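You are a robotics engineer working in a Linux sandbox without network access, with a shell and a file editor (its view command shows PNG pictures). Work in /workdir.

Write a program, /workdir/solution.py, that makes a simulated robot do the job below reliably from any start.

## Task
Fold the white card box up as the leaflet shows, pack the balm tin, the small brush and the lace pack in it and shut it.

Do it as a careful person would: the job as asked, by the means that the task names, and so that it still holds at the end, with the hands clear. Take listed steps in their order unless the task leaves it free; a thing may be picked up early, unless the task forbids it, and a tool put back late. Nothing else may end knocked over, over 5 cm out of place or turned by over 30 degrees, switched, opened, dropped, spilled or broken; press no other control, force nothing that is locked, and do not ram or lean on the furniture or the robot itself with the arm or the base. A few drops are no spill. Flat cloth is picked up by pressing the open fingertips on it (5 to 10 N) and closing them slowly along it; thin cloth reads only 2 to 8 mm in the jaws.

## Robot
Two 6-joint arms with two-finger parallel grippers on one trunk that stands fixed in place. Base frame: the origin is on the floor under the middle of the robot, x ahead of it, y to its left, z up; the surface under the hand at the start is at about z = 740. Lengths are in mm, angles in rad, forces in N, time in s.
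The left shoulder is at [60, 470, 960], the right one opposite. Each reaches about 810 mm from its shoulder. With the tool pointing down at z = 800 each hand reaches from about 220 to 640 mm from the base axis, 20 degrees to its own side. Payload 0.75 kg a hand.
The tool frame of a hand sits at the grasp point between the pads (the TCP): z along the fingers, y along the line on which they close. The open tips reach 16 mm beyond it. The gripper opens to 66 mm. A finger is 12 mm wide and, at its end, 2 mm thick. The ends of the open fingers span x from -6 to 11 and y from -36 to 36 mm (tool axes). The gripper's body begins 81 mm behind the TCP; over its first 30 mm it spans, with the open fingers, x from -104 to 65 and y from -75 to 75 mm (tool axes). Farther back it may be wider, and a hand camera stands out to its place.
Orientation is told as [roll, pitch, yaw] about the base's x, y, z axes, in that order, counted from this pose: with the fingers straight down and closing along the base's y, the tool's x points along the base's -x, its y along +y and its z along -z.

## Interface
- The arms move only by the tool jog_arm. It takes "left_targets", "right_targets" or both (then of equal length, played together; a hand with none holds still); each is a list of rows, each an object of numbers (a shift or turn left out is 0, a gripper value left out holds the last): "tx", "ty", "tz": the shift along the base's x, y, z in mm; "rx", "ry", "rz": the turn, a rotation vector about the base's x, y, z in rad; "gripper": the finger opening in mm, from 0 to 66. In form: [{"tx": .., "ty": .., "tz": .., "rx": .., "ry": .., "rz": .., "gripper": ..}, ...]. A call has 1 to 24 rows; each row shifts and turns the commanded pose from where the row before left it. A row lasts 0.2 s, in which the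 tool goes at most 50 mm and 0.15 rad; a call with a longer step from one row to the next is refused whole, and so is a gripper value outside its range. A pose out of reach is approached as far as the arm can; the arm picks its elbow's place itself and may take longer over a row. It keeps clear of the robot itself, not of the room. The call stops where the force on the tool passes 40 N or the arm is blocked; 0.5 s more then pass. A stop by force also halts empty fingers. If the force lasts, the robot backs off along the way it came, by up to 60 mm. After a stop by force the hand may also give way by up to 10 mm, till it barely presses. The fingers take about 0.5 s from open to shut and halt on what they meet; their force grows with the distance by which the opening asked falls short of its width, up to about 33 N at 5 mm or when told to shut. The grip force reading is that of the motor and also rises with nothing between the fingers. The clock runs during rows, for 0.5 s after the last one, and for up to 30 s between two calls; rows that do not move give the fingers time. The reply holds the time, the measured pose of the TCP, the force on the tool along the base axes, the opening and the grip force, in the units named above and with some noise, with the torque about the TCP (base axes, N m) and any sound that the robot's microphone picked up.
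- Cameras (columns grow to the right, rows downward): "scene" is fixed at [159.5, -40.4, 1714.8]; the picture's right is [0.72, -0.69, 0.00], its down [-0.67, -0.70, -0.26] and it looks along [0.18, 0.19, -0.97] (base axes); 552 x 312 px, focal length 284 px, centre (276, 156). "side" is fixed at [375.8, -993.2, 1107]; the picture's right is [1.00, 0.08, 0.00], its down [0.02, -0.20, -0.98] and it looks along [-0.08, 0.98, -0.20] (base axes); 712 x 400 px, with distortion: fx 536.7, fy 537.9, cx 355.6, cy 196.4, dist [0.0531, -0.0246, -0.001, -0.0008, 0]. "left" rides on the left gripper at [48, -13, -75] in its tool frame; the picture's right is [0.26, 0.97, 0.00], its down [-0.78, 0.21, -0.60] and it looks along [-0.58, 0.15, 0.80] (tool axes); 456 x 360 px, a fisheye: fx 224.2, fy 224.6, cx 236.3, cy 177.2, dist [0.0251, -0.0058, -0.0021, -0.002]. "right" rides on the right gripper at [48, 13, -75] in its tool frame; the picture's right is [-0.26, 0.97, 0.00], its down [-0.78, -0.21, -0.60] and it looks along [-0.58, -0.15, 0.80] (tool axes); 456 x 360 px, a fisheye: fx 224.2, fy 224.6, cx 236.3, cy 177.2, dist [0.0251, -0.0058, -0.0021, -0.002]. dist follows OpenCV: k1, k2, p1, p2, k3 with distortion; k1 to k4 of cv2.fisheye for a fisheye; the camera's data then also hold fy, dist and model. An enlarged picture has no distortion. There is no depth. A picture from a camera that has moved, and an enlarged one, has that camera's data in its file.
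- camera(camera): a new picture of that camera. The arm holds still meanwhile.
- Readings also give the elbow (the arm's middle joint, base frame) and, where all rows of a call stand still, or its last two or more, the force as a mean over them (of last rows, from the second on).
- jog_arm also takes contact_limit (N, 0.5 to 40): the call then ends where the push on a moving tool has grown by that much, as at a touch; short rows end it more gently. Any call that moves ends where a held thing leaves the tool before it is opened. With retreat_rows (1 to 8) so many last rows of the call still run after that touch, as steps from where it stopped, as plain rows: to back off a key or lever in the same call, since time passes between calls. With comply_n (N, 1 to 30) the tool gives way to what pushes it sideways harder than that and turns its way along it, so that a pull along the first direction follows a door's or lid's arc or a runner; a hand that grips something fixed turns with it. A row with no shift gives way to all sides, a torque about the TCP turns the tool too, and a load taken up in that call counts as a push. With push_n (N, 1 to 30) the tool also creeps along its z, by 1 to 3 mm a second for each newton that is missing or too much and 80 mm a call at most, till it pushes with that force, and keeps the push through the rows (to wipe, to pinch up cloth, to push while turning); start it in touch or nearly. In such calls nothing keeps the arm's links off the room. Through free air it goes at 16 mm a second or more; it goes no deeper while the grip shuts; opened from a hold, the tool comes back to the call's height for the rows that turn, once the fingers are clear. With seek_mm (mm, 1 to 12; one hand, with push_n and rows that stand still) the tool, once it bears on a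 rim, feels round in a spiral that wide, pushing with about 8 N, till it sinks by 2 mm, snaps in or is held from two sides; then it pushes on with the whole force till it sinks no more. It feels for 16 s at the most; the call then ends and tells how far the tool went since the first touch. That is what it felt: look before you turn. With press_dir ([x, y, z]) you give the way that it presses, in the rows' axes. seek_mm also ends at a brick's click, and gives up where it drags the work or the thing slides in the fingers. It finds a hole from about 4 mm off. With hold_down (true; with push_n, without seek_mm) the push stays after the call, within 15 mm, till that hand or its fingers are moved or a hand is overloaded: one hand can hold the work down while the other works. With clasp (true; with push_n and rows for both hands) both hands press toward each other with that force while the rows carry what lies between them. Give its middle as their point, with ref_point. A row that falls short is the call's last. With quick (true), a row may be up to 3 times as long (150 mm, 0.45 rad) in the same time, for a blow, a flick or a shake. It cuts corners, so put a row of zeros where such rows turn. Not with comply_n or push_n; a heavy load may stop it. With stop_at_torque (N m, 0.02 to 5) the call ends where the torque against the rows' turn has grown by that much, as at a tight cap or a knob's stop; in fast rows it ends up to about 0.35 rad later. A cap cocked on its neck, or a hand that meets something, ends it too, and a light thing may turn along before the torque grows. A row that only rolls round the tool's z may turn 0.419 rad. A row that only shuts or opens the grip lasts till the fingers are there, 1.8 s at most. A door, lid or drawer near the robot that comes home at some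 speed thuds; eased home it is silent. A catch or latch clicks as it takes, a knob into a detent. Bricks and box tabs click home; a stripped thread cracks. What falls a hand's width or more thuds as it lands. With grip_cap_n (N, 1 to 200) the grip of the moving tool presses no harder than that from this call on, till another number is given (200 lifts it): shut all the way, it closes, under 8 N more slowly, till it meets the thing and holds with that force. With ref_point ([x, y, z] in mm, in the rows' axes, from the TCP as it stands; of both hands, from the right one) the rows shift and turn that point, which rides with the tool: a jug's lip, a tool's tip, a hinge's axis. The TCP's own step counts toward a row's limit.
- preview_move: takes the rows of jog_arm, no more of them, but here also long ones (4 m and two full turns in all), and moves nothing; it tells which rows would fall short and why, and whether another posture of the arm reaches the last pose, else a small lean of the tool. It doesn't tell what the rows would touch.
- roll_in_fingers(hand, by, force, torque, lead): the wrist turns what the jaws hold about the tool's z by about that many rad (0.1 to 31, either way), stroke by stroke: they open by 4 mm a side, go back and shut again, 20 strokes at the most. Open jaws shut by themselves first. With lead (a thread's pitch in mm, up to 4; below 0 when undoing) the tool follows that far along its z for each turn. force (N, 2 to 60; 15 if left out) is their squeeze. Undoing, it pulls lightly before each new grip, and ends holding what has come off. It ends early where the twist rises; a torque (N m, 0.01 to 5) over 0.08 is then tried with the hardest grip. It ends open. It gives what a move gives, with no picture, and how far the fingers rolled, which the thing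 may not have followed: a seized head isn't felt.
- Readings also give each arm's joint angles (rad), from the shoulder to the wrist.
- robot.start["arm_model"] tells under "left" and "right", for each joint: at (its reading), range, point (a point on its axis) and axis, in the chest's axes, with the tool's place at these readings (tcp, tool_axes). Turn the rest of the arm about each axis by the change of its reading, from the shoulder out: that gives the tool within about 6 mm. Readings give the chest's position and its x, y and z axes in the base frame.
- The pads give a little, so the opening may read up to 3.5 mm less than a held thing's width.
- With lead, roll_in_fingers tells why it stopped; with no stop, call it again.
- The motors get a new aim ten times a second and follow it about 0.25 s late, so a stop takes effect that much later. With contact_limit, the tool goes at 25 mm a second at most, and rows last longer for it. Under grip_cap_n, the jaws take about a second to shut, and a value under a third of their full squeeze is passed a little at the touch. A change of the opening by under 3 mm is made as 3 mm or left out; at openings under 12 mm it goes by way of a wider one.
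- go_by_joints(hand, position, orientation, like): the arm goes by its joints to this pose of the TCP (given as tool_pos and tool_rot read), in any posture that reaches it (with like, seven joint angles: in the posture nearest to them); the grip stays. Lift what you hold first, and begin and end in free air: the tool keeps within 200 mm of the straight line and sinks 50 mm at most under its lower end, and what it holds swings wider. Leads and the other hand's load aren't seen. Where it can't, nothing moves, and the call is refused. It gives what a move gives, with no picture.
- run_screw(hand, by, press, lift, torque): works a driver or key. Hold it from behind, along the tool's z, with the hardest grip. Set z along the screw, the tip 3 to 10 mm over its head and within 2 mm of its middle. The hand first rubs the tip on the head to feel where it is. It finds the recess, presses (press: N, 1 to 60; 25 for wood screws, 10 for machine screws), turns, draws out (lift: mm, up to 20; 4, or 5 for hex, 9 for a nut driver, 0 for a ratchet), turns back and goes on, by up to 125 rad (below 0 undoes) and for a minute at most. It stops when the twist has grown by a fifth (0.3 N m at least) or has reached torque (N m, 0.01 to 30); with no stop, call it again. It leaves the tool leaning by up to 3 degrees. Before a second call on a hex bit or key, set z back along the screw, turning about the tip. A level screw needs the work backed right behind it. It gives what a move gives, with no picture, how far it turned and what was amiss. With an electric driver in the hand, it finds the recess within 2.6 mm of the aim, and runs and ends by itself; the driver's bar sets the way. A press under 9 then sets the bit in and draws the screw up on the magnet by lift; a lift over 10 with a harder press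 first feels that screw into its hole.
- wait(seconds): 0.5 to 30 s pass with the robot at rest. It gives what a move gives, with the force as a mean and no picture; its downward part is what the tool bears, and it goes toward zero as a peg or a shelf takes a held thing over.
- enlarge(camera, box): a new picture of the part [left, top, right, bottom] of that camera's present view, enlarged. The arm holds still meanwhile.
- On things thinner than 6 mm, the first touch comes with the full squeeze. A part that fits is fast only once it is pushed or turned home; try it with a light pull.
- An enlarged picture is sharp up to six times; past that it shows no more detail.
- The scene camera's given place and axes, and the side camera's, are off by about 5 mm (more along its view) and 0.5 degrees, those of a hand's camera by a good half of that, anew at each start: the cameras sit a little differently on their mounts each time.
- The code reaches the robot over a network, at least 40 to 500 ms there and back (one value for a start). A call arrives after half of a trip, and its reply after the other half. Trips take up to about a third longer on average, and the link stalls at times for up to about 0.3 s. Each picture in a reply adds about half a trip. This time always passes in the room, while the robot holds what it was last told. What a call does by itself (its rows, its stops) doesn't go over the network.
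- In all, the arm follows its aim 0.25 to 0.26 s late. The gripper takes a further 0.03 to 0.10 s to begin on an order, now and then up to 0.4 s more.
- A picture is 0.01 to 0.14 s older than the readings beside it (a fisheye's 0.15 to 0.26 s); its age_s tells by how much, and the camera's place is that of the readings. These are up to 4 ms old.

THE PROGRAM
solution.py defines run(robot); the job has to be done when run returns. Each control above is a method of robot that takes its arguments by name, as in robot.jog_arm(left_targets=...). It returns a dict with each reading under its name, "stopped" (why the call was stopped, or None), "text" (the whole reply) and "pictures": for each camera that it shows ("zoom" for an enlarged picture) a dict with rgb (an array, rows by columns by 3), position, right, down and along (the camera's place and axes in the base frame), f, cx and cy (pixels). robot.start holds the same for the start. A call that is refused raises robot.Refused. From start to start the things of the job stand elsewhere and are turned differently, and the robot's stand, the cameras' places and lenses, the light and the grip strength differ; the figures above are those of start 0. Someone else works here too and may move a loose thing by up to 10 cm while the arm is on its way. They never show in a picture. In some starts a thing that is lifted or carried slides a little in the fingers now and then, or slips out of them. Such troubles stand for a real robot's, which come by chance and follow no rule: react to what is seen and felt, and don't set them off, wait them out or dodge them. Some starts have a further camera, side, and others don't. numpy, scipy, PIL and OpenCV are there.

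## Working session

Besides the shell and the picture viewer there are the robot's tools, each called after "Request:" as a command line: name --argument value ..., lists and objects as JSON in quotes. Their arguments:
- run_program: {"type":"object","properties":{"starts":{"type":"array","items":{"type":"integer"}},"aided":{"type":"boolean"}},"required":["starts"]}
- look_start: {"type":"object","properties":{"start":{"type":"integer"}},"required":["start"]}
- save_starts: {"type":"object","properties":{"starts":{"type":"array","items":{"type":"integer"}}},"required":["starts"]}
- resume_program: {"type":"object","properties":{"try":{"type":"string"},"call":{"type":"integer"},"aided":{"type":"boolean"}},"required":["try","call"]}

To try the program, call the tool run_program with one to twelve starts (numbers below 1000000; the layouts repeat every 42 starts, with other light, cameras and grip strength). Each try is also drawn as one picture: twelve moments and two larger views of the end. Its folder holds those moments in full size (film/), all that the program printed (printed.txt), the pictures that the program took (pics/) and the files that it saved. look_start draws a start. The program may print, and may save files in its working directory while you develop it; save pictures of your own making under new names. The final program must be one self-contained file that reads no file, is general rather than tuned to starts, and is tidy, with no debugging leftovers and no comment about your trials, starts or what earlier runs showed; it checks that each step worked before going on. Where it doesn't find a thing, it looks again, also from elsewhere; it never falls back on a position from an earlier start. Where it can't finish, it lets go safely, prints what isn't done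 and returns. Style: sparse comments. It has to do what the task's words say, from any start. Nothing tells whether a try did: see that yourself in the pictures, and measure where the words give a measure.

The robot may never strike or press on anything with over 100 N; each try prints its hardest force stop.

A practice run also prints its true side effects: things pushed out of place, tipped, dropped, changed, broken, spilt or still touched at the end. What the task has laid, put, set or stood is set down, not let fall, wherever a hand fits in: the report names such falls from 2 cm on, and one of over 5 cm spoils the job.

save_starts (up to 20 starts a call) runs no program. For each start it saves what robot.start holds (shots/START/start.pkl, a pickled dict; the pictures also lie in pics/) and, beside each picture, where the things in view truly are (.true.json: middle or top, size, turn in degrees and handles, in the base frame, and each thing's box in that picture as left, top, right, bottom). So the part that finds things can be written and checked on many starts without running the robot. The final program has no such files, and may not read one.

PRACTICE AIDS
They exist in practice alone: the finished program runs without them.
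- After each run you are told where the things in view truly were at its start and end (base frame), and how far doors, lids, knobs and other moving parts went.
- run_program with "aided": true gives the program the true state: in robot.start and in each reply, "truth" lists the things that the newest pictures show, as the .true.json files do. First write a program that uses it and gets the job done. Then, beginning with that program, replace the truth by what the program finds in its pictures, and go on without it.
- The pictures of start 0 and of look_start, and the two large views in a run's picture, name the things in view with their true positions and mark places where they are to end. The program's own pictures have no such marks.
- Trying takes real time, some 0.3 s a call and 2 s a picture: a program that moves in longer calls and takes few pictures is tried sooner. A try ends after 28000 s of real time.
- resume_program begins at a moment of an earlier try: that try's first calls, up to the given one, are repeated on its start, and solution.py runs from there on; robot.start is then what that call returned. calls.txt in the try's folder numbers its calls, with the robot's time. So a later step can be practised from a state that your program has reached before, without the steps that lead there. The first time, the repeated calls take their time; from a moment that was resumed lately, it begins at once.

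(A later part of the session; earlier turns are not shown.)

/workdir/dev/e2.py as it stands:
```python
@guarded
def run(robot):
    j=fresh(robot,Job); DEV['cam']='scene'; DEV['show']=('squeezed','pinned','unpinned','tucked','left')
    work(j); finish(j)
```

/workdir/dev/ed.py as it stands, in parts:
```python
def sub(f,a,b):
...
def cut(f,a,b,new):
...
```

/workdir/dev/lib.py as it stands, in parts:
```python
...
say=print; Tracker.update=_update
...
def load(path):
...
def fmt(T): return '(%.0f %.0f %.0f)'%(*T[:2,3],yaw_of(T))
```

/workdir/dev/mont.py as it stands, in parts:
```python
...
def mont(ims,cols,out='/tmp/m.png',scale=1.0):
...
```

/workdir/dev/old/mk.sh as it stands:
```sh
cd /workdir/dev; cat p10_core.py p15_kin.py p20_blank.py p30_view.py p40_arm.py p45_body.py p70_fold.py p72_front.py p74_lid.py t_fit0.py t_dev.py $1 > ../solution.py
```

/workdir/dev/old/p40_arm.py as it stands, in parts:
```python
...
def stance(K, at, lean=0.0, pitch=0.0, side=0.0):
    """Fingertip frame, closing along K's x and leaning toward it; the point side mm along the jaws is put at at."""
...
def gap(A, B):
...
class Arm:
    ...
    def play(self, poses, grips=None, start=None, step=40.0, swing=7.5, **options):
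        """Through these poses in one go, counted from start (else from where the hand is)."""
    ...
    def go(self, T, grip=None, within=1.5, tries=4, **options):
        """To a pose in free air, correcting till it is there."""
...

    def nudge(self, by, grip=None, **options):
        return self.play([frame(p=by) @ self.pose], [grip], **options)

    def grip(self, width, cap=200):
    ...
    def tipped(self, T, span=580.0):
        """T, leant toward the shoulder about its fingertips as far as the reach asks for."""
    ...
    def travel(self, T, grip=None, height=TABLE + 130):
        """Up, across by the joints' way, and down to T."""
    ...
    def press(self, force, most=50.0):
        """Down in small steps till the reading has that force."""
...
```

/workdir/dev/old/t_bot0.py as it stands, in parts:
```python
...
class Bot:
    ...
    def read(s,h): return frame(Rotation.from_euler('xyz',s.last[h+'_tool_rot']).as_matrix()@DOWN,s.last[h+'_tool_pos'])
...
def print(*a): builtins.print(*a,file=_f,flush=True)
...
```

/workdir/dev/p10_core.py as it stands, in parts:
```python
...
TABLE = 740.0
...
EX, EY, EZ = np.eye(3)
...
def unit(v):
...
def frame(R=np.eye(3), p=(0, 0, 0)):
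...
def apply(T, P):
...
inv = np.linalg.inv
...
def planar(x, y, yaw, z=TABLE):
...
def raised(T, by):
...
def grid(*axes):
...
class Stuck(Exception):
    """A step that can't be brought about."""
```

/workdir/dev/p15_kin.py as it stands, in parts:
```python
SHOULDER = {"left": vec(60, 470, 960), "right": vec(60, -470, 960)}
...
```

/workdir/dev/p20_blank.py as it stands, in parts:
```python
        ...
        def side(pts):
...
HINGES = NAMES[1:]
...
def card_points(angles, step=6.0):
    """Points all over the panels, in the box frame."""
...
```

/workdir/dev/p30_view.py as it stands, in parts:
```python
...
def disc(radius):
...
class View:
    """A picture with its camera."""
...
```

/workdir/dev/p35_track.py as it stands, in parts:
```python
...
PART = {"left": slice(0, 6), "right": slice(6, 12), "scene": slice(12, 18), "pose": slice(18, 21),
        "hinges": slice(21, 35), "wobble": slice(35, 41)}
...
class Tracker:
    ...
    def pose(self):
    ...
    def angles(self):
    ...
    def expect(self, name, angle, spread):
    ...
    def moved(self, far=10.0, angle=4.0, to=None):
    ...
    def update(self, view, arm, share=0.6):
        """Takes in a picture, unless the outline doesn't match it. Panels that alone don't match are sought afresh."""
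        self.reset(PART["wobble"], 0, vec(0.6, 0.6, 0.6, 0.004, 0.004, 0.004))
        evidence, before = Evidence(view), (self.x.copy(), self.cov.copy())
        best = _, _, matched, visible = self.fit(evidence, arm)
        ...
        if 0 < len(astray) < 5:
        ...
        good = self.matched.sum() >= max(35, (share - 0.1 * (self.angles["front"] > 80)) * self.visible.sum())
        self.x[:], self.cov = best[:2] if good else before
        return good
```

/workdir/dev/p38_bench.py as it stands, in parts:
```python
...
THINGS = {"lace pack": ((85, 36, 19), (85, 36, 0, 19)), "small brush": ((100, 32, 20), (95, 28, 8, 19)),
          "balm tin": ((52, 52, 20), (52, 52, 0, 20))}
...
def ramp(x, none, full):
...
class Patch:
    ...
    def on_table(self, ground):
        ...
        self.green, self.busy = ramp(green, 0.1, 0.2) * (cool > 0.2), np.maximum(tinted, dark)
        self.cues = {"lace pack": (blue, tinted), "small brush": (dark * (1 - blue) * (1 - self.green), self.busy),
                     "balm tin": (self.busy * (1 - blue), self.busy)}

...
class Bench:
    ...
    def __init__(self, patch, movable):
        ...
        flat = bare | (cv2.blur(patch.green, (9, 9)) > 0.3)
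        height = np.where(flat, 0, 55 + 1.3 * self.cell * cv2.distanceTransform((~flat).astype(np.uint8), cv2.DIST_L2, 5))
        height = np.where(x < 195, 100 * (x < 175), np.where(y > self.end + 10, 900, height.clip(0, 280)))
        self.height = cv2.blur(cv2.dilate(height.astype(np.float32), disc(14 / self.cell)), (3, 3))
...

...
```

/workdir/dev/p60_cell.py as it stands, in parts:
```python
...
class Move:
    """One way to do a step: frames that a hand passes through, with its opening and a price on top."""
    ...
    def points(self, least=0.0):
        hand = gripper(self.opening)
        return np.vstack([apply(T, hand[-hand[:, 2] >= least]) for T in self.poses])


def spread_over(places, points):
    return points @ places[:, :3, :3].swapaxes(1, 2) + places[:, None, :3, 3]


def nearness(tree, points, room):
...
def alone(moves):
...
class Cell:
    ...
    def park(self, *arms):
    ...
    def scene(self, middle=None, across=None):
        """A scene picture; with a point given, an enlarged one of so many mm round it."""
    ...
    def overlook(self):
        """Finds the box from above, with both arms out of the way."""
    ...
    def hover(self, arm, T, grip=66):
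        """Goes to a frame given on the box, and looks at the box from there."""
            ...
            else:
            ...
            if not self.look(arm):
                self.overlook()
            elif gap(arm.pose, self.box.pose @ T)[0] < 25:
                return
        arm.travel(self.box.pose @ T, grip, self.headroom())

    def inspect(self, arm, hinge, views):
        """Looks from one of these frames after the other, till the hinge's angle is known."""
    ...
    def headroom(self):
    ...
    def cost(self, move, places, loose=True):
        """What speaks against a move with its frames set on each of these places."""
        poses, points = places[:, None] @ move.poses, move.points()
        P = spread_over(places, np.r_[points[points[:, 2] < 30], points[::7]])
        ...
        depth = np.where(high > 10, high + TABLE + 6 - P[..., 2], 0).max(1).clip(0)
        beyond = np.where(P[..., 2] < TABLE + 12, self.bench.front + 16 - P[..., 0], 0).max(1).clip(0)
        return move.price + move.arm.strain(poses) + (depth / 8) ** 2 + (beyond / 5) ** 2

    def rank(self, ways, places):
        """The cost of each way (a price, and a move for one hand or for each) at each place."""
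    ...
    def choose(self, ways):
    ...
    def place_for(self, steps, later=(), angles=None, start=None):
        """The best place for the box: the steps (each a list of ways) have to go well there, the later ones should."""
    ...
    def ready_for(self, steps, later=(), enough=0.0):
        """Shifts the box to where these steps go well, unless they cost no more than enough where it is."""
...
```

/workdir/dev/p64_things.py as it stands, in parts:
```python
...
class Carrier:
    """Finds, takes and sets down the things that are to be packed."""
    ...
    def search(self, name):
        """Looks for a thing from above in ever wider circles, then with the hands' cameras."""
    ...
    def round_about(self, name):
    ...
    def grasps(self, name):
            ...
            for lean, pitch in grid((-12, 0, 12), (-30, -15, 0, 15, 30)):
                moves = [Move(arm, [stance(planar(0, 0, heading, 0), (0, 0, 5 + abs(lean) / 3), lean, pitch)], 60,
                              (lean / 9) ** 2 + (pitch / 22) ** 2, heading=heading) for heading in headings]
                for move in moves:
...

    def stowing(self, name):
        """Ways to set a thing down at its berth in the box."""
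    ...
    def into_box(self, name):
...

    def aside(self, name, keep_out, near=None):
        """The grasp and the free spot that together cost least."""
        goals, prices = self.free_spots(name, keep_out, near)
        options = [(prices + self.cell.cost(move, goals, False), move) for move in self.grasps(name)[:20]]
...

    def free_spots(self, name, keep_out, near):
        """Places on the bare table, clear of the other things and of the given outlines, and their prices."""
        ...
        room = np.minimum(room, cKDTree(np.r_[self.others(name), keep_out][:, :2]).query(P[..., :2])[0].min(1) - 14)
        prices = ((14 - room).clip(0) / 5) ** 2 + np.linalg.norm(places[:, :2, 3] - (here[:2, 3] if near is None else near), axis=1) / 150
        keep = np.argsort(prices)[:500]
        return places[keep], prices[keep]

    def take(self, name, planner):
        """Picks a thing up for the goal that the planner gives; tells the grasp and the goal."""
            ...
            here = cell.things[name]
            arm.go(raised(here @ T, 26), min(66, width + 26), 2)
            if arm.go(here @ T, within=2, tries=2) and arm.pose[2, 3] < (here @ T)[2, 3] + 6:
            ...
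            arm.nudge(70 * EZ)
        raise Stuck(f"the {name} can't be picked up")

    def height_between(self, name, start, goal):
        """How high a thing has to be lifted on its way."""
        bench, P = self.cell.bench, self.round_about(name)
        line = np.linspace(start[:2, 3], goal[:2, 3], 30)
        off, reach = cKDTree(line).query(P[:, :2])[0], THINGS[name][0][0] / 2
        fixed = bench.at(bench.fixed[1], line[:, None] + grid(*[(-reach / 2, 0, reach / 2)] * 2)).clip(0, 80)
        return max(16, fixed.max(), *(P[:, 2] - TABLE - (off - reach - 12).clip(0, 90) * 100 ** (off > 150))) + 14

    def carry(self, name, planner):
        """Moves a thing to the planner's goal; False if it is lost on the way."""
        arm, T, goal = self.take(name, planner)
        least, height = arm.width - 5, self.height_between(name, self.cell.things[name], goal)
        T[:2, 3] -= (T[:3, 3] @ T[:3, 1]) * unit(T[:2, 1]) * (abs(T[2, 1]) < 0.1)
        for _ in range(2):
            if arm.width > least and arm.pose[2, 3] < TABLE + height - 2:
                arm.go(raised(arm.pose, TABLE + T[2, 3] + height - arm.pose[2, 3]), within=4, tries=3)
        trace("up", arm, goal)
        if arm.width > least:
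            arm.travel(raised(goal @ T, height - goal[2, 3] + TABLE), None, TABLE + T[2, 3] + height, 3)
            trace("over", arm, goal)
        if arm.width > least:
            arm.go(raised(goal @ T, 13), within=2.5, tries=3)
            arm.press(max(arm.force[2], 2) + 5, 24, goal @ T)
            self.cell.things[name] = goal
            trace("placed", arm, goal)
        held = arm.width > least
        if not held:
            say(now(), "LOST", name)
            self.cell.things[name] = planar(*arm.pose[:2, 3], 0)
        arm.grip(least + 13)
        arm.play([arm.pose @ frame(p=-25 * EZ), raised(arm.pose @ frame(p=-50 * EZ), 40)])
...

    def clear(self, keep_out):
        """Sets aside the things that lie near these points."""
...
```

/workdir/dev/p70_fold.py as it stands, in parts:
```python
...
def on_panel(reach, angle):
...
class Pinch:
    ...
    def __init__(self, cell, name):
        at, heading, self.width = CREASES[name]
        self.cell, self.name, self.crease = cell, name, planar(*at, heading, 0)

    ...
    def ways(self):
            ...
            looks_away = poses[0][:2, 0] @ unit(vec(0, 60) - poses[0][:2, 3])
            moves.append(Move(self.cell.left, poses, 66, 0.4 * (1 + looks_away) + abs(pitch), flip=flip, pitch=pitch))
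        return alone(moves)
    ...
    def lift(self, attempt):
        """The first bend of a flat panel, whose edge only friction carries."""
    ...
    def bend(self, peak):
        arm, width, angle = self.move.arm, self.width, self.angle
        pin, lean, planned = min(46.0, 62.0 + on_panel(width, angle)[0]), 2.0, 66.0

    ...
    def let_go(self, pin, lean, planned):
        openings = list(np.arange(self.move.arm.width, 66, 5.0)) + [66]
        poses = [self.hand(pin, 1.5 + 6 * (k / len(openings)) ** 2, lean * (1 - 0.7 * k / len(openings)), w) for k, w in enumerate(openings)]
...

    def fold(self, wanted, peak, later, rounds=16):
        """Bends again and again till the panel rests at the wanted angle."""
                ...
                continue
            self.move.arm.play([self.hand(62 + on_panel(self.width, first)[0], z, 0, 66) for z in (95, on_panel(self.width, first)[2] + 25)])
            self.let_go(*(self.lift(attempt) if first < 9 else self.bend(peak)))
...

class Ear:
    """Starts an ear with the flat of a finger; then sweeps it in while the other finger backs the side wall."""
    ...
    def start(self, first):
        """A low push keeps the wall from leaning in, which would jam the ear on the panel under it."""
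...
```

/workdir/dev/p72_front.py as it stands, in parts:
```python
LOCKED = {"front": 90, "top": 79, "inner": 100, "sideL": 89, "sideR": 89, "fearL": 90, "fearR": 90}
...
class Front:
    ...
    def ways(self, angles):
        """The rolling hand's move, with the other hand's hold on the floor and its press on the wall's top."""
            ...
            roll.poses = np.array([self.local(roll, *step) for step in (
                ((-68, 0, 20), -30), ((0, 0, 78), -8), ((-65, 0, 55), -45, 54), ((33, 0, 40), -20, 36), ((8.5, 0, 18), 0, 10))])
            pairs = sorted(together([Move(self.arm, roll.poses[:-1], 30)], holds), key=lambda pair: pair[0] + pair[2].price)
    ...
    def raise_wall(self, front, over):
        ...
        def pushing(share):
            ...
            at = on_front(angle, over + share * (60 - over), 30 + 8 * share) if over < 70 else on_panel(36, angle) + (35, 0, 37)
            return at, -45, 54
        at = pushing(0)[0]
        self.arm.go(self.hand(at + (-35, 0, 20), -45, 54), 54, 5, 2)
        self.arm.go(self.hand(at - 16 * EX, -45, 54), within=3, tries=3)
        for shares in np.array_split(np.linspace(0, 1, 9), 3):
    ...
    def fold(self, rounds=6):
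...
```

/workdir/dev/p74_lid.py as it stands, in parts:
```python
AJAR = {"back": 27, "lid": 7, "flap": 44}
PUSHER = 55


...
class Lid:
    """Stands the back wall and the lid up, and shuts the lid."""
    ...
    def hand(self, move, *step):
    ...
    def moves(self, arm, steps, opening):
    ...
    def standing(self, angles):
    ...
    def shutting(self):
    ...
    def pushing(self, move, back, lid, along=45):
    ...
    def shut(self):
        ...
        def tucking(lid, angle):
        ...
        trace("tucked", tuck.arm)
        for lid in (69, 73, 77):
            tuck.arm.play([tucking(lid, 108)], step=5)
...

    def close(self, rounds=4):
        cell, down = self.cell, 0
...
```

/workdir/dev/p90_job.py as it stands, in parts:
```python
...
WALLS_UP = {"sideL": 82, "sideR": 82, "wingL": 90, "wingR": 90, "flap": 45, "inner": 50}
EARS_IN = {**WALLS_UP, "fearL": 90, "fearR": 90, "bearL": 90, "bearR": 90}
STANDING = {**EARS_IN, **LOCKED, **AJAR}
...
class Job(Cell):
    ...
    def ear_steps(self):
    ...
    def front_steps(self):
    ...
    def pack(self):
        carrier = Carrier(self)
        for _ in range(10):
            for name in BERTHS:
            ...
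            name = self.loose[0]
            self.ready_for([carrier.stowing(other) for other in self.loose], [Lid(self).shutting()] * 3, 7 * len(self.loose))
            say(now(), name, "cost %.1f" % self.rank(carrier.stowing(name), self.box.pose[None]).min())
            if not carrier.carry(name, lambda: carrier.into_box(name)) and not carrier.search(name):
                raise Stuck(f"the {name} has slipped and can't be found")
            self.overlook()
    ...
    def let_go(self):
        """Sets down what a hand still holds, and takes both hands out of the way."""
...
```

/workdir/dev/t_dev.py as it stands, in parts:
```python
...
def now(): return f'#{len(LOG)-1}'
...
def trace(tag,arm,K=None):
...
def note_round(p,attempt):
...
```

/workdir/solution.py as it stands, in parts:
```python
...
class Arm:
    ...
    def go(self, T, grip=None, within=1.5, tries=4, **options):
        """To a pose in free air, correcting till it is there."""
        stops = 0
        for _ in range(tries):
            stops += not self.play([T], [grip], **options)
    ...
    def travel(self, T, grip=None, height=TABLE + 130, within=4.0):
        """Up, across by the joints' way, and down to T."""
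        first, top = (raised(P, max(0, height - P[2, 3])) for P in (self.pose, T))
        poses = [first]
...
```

```bash
cd /workdir/dev; cat > /tmp/ed1.py <<'EOF'
exec(open('/workdir/dev/ed.py').read())
# arm: never beyond the reach
sub('p40_arm.py','''        stops = 0
        for _ in range(tries):''','''        T, stops = self.tipped(T, 594), 0
        for _ in range(tries):''')
sub('p40_arm.py','first, top = (raised(P, max(0, height - P[2, 3])) for P in (self.pose, T))','first, top = (self.tipped(raised(P, max(0, height - P[2, 3])), 590) for P in (self.pose, T))')
sub('p40_arm.py','''    def nudge(self''','''    def loaded(self):
        return self.width > 8 and self.squeeze > 5

    def nudge(self''')
# bench
sub('p38_bench.py','''        height = np.where(flat, 0, 55 + 1.3 * self.cell * cv2.distanceTransform((~flat).astype(np.uint8), cv2.DIST_L2, 5))
''','''        girth = cv2.dilate(cv2.distanceTransform((~flat).astype(np.uint8), cv2.DIST_L2, 5), disc(24 / self.cell)) * self.cell
        height = np.where(flat, 0, np.where(girth < 30, 60, 45 + 1.3 * girth))
''')
sub('p38_bench.py','''"small brush": (dark * (1 - blue) * (1 - self.green), self.busy),
                     "balm tin": (self.busy * (1 - blue), self.busy)}''','''"balm tin": (self.busy * (1 - blue), self.busy),
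                     "small brush": (np.maximum(dark * (1 - blue) * (1 - self.green), ramp(cool, -0.13, -0.23)), self.busy)}''')
sub('p60_cell.py','''        return np.vstack([apply(T, hand[-hand[:, 2] >= least]) for T in self.poses])
''','''        return np.vstack([apply(T, hand[-hand[:, 2] >= least]) for T in self.poses])

    def underside(self):
        P = self.points()
        P = P[np.argsort(P[:, 2])]
        return P[np.unique(np.round(P[:, 0] / 16) + 1000 * np.round(P[:, 1] / 16), return_index=True)[1]]
''')
cut('p60_cell.py','        poses, points = places[:, None]','        beyond = ','''        poses, P = places[:, None] @ move.poses, spread_over(places, move.underside())
        high = self.bench.at(self.bench.height if loose else self.bench.fixed[1], P)
        depth = np.where(high > 10, high + TABLE + 10 - P[..., 2], 0).max(1).clip(0)
''')
sub('p60_cell.py','(depth / 8) ** 2','(depth / 4.5) ** 2')
sub('p60_cell.py','''        self.overlook()
        whole = self.scene()
        patch =''','''        self.overlook()
        self.chart(self.scene())

    def chart(self, whole):
        """Finds the loose things and the bare table."""
        patch =''')
sub('p60_cell.py','''            elif gap(arm.pose, self.box.pose @ T)[0] < 25:
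                return
        arm.travel(self.box.pose @ T, grip, self.headroom())
''','''            elif gap(arm.pose, self.box.pose @ T)[0] < 25:
                return True
        arm.travel(self.box.pose @ T, grip, self.headroom())
        return False
''')
# tracker
sub('p35_track.py','''        self.x[:], self.cov = best[:2] if good else before
        return good
''','''        good &= max(best[0][PART["hinges"]][HINGES.index(name)] for name in ("back", "front", "sideL", "sideR")) < 102
        self.x[:], self.cov = best[:2] if good else before
        return good

    def decide(self, view, *guesses):
        """Takes in a scene picture with the set of angles (and their spreads) that fits it best."""
        before, results = (self.x.copy(), self.cov.copy()), []
        for guess in guesses:
            self.x[:], self.cov = before[0], before[1].copy()
            for name, (angle, spread) in guess.items():
                self.expect(name, angle, spread)
            good = self.update(view, None)
            results.append((good, good * (2 * self.matched.sum() - self.visible.sum()), self.x.copy(), self.cov))
        good, _, self.x[:], self.cov = max(results, key=lambda result: result[:2])
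        return good
''')
# things
sub('p64_things.py','(0, 0, 5 + abs(lean) / 3), lean, pitch)], 60,\n                              (lean / 9) ** 2','(0, 0, 1 + abs(lean) / 2 + abs(pitch) / 12), lean, pitch)], 60,\n                              (lean / 7) ** 2')
cut('p64_things.py','''            arm.go(raised(here @ T, 26)''','''        raise Stuck(f"the {name} can't be picked up")''','''            arm.go(raised(here @ T, 26), min(66, width + 24), 2)
            if arm.go(raised(here @ T, 6), within=2.5, tries=2):
                arm.press(7, 14, here @ T)
            if arm.pose[2, 3] < (here @ T)[2, 3] + 5:
                arm.grip(0, 25)
                trace("taken", arm, here)
                if arm.loaded() and arm.width < width + 5:
                    return arm, inv(here) @ arm.pose, goal
                arm.grip(66)
            arm.nudge(70 * EZ)
''')
cut('p64_things.py','    def height_between(self','    def clear(self','''    def height_between(self, name, start, goal):
        """How high a thing has to be lifted on its way, for its own sake and for the hand's."""
        bench, P, reach = self.cell.bench, self.round_about(name), THINGS[name][0][0] / 2
        line = np.linspace(start[:2, 3], goal[:2, 3], 30)
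        spare = np.interp(cKDTree(line).query(P[:, :2])[0], (reach + 12, reach + 40, 130, 150), (0, 90, 90, 300))
        fixed = bench.at(bench.fixed[1], line[:, None] + grid(*[(-reach / 2, 0, reach / 2)] * 2))
        return max(10, min(fixed.max(), 80), (P[:, 2] - TABLE - spare).max()) + 13

    def carry(self, name, planner):
        """Moves a thing to the planner's goal; False if it is lost on the way."""
        arm, T, goal = self.take(name, planner)
        level = TABLE + T[2, 3] + self.height_between(name, self.cell.things[name], goal)
        T[:2, 3] -= (T[:2, 3] @ unit(T[:2, 1])) * unit(T[:2, 1])
        last, down = arm.pose, goal @ T
        for move in (lambda: arm.go(raised(last, level - last[2, 3]), within=4, tries=3),
                     lambda: arm.travel(raised(down, level - down[2, 3]), None, level, 3),
                     lambda: arm.go(raised(down, 13), within=2.5, tries=3),
                     lambda: arm.press(max(arm.force[2], 2) + 5, 24, down)):
            move()
            trace("carried", arm, goal)
            if not arm.loaded():
                say(now(), "LOST", name)
                arm.nudge(40 * EZ, 66)
                return False
        self.cell.things[name] = goal
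        arm.grip(max(arm.width, THINGS[name][0][1] - 3) + 8)
        arm.play([arm.pose @ frame(p=-25 * EZ), raised(arm.pose @ frame(p=-50 * EZ), 40)])
        return True

''')
sub('p64_things.py','''        arm.grip(max(arm.width, THINGS[name][0][1] - 3) + 8)
''','''        arm.grip(max(arm.width, THINGS[name][0][1] - 3) + 8)
''')
sub('p64_things.py','def aside(self, name, keep_out, near=None):','def aside(self, name, keep_out, closer=False):')
sub('p64_things.py','self.free_spots(name, keep_out, near)','self.free_spots(name, keep_out, closer)')
sub('p64_things.py','def free_spots(self, name, keep_out, near):','def free_spots(self, name, keep_out, closer):')
sub('p64_things.py','''        prices = ((14 - room).clip(0) / 5) ** 2 + np.linalg.norm(places[:, :2, 3] - (here[:2, 3] if near is None else near), axis=1) / 150
''','''        reach = np.min([np.linalg.norm(spots[:, :2] - at[:2], axis=1) for at in SHOULDER.values()], 0)
        way = np.linalg.norm(spots[:, :2] - (self.cell.box.pose if closer else here)[:2, 3], axis=1)
        prices = ((14 - room).clip(0) / 5) ** 2 + (way + 1.5 * (reach - 540).clip(0)) / (40 if closer else 170)
''')
sub('p90_job.py','''            self.ready_for([carrier.stowing(other) for other in self.loose], [Lid(self).shutting()] * 3, 7 * len(self.loose))
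            say(now(), name, "cost %.1f" % self.rank(carrier.stowing(name), self.box.pose[None]).min())
            if not carrier.carry(name, lambda: carrier.into_box(name)) and not carrier.search(name):
''','''            steps = {other: carrier.stowing(other) for other in self.loose}
            easy = [other for other, ways in steps.items() if min(move.price for _, move in ways) < 9]
            if name in easy:
                self.ready_for([steps[other] for other in easy], [Lid(self).shutting()] * 3, 7 * len(easy))
            say(now(), name, "cost %.1f" % self.rank(carrier.stowing(name), self.box.pose[None]).min())
            if self.rank(steps[name], self.box.pose[None]).min() > 13 and fetched.count(name) < 2:
                fetched.append(name)
                card = apply(self.box.pose, card_points(self.box.angles) * 1.1)
                held = carrier.carry(name, lambda: carrier.aside(name, card, True))
            else:
                held = carrier.carry(name, lambda: carrier.into_box(name))
            if not held and not carrier.search(name):
''')
sub('p90_job.py','''        carrier = Carrier(self)
        for _ in range(10):''','''        carrier, fetched = Carrier(self), []
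        for _ in range(16):''')
# front
sub('p72_front.py','''            return at, -45, 54
        at = pushing(0)[0]
        self.arm.go(self.hand(at + (-35, 0, 20), -45, 54), 54, 5, 2)
        self.arm.go(self.hand(at - 16 * EX, -45, 54), within=3, tries=3)''','''            return at, np.interp(share, (0, 0.7), (-33 if over < 70 else -45, -45)), 54
        at, lean, _ = pushing(0)
        self.arm.go(self.hand(at + (-35, 0, 20), lean, 54), 54, 5, 2)
        self.arm.go(self.hand(at - 18 * EX, lean, 54), within=3, tries=3)''')
sub('p72_front.py','''                ((-68, 0, 20), -30), ((0, 0, 78), -8), ((-65, 0, 55), -45, 54), ((33, 0, 40), -20, 36), ((8.5, 0, 18), 0, 10))])''',
'''                ((-68, 0, 20), -30), ((0, 0, 78), -8), ((-75, 0, 60), -33, 54), ((-5, 0, 70), -45, 54), ((33, 0, 40), -20, 36),
                ((8.5, 0, 18), 0, 10))])''')
# lid
cut('p74_lid.py','        for lid in (69, 73, 77):','    def close(self','''        for lid in (69, 74, 78):
            tuck.arm.play([tucking(min(lid, 77), 108)], step=5)
            push.arm.go(self.pushing(push, 89, lid), tries=2)
            trace("entered", tuck.arm)
        tuck.arm.play([self.hand(tuck, (131, 0, 57), 46)])
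        push.arm.go(self.pushing(push, 89, 84), tries=2)
        tuck.arm.play([raised(tuck.arm.pose @ frame(p=-back * EZ), up) for back, up in ((8, 3), (30, 8), (35, 35))], step=10)
        trace("left", tuck.arm)
        if push.arm.force[2] < 16:
            self.seat(tuck)
        push.arm.play([push.arm.pose @ frame(p=-by * EZ) for by in (10, 70)], step=14)
        tuck.arm.nudge(60 * EZ)
        trace("off", tuck.arm)

    def seat(self, move):
        top = self.hand(move, (115, 0, 50), 30)
        move.arm.play([raised(top, 45)], [0])
        for up in (32, 20, 10, 3, 0, 0):
            if move.arm.force[2] < 11:
                move.arm.play([raised(top, up)], step=6)
        trace("seated", move.arm)

    def angle_seen(self):
        """How far the lid is down, as seen from above and from the side."""
        cell, box = self.cell, self.cell.box
        cell.park(*cell.arms)
        box.moved(18, 6)
        if not box.decide(cell.scene(box.pose[:3, 3], 480), SPRUNG_OPEN, SHUT):
            cell.overlook()
        if box.angles["back"] + box.angles["lid"] > 155:
            views = [Move(arm, [stance(planar(0, -10, heading, 0), (0, 75, 115), lean)], 66, abs(lean) / 20)
                     for arm in cell.arms for heading, lean in grid((90, -90), (-20, 0, 20))]
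            view, = cell.choose(alone(views))
            box.expect("lid", 86, 9)
            if not cell.hover(view.arm, view.poses[0]):
                return 70
        return box.angles["back"] + box.angles["lid"] - 90

''')
sub('p74_lid.py','PUSHER = 55\n','''SHUT = {"back": (88, 1), "lid": (92, 3), "flap": (87, 2)}
SPRUNG_OPEN = {"back": (56, 10), "lid": (50, 12), "flap": (60, 10)}
PUSHER = 55
''')
# pinch
sub('p70_fold.py','self.cell, self.name, self.crease = cell, name, planar(*at, heading, 0)','self.cell, self.name, self.crease, self.failed = cell, name, planar(*at, heading, 0), []')
sub('p70_fold.py','''            moves.append(Move(self.cell.left, poses, 66, 0.4 * (1 + looks_away) + abs(pitch), flip=flip, pitch=pitch))''',
'''            price = 0.4 * (1 + looks_away) + 2 * abs(pitch) + self.failed.count((flip, pitch))
            moves.append(Move(self.cell.left, poses, 66, price, flip=flip, pitch=pitch))''')
sub('p70_fold.py','min(46.0, 62.0 + on_panel(width, angle)[0]), 2.0, 66.0','np.clip(59.5 + on_panel(width, angle)[0], 62.0 - width, 46.0), 2.0, 66.0')
sub('p70_fold.py','openings = list(np.arange(self.move.arm.width, 66, 5.0)) + [66]','openings = list(np.arange(66, self.move.arm.width, -5.0)[::-1]) or [66]')
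sub('p70_fold.py','self.hand(62 + on_panel(self.width, first)[0], z, 0, 66)','self.hand(60 + on_panel(self.width, first)[0], z, 0, 66)')
cut('p70_fold.py','    def fold(self, wanted, peak, later','class Ear:','''    def fold(self, wanted, peak, later, rounds=30):
        """Bends again and again till the panel rests at the wanted angle; tells the angle reached."""
        cell, before, stalls = self.cell, None, 0
        cell.ready_for([self.ways()], later, 2.5)
        for attempt in range(rounds + 1):
            self.move, = cell.choose(self.ways())
            cell.inspect(self.move.arm, self.name, [stance(self.crease, (x, 0, 100), flip=self.move.flip) @ frame(p=60 * EX) for x in (55, -60)])
            note_round(self, attempt)
            first = self.angle
            if before is not None:
                stalls = stalls + 1 if first < before + 2.5 else 0
            if first >= wanted - min(3, 1.5 * stalls) or attempt == rounds:
                return first
            if before is not None and stalls > 1 + (first < 9):
                self.failed.append((self.move.flip, self.move.pitch))
            before = None
            if cell.ready_for([self.ways()], later, 4):
                continue
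            self.move.arm.play([self.hand(60 + on_panel(self.width, first)[0], z, 0, 66) for z in (95, on_panel(self.width, first)[2] + 25)])
            self.let_go(*(self.lift(attempt) if first < 9 else self.bend(peak)))
            before, peak = first, peak + 4 * (first > wanted - 15)
            cell.box.moved(8, 2.5)
            cell.box.expect(self.name, min(first + 14, wanted), 16)


''')
EOF
python3 /tmp/ed1.py; sh mk.sh e2.py
cat > d12.py <<'EOF'
exec(open('lib.py').read())
ims=[]
for run in sys.argv[1:]:
    j=load(run+'/mark_cal.pkl')['job']; L=pickle.load(open(f'/workdir/runs/{run}/log.pkl','rb')); t=time.time(); j.loose=list(THINGS)
    for a in j.arms: a.offsets=j.box.x[PART[a.hand]]
    whole=[r for n,r in L[:60] if n=='camera' and 'scene' in r['pictures']][1]; old=dict(j.things); j.chart(View(whole['pictures']['scene'])); out=[]
    print(run,'front %.0f'%j.bench.front,'things',[round(gap(old[n],j.things[n])[0]) for n in old],end=' ')
    ims.append(cv2.applyColorMap((j.bench.height.clip(0,127)*2).astype(np.uint8),cv2.COLORMAP_JET)[::-1,::-1])
    ears,front=j.ear_steps(),j.front_steps(); place=planar(380,250,-10,741.5)
    for tag,steps,later,ang in [('ear',[ears[0]],ears[1:]+front,WALLS_UP),('front',front,[],EARS_IN),('stand',[Lid(j).standing({**EARS_IN,**LOCKED})],[Lid(j).shutting()],{**EARS_IN,**LOCKED}),('shut',[Lid(j).shutting()],[],STANDING)]:
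        place=j.place_for(steps,later,ang,place); w=steps[0][j.rank(steps[0],place[None]).argmin()]
        clear=[]
        for m in w[1:]:
            P=apply(place,m.points()); h=j.bench.at(j.bench.height,P); clear.append(np.where(h>30,P[:,2]-TABLE-h,99).min())
        print(tag,fmt(place),'%.1f'%j.rank(steps[0],place[None]).min(),'c%.0f'%min(clear),end=' ')
    print('%.0fs'%(time.time()-t))
mont(ims,3)
EOF
python3 d12.py 055_start1 055_start3 055_start6 055_start8 055_start16 046_start0 046_start2 046_start9 046_start15 046_start18 046_start19
```

```text
055_start1 front 199 things [4, 0, 3] ear (350 30 -9) 1.2 c49 front (320 75 -9) 6.7 c8 stand (320 75 -9) 0.8 c99 shut (320 75 -9) 1.0 c18 10s
055_start3 front 196 things [3, 4, 4] ear (350 60 -9) 2.0 c15 front (335 105 -18) 13.6 c-4 stand (365 30 -9) 0.6 c48 shut (365 30 -9) 0.1 c12 5s
055_start6 front 289 things [7, 7, 4] ear (365 15 -9) 1.2 c49 front (380 30 -27) 5.5 c13 stand (365 30 -9) 0.6 c99 shut (365 30 -9) 0.1 c60 8s
055_start8 front 181 things [7, 4, 7] ear (350 30 -9) 1.2 c49 front (350 30 -9) 6.5 c8 stand (350 30 -9) 0.6 c99 shut (350 30 -9) 0.2 c25 8s
055_start16 front 244 things [4, 3, 0] ear (365 15 -9) 1.2 c49 front (365 15 -9) 5.6 c8 stand (365 15 -9) 1.0 c99 shut (365 15 -9) 0.0 c17 11sTraceback (most recent call last):
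  File "/workdir/dev/d12.py", line 4, in <module>
    j=load(run+'/mark_cal.pkl')['job']; L=pickle.load(open(f'/workdir/runs/{run}/log.pkl','rb')); t=time.time(); j.loose=list(THINGS)
      ~~~~^^^^^^^^^^^^^^^^^^^^^
  File "<string>", line 18, in load
EOFError: Ran out of input
```

```bash
cd /workdir; ls; ls dev; wc -l dev/p*.py dev/t_dev.py solution.py; cat dev/mk.sh; cat dev/e2.py; ls runs | tail -20; nproc
```

```text
__pycache__
dev
geo.py
pics
runs
shots
solution.py
start0
d1.py
d10.py
d11.py
d12.py
d13.py
d2.py
d3.py
d4.py
d5.py
d6.py
d7.py
d8.py
d9.py
d_lay.py
e1.py
e2.py
e3.py
ed.py
last.sh
lg.py
lib.py
mk.sh
mont.py
o.sh
old
ov.py
p10_core.py
p15_kin.py
p20_blank.py
p30_view.py
p35_track.py
p38_bench.py
p40_arm.py
p45_body.py
p60_cell.py
p64_things.py
p70_fold.py
p72_front.py
p74_lid.py
p90_job.py
pl.py
show.py
t_dev.py
t_draw.py
tips.py
    85 dev/p10_core.py
    44 dev/p15_kin.py
   147 dev/p20_blank.py
    96 dev/p30_view.py
   208 dev/p35_track.py
   122 dev/p38_bench.py
   147 dev/p40_arm.py
    23 dev/p45_body.py
   285 dev/p60_cell.py
   189 dev/p64_things.py
   197 dev/p70_fold.py
   146 dev/p72_front.py
   182 dev/p74_lid.py
   145 dev/p90_job.py
    11 dev/pl.py
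    87 dev/t_dev.py
  2107 solution.py
  4221 total
cd /workdir/dev; cat p[0-9]*.py t_dev.py $1 > ../solution.py; python3 -m pyflakes ../solution.py 2>/dev/null | head; python3 -m py_compile ../solution.py
@guarded
def run(robot):
    j=fresh(robot,Job); DEV['cam']='scene'; DEV['show']=('squeezed','pinned','unpinned','tucked','left')
    work(j); finish(j)
046_start7
046_start9
047_start0
047_start12
047_start6
048_start0
048_start12
048_start6
049_start12
050_start12
051_start12
052_start12
053_start12
054_start12
055_start1
055_start16
055_start21
055_start3
055_start6
055_start8
2
```

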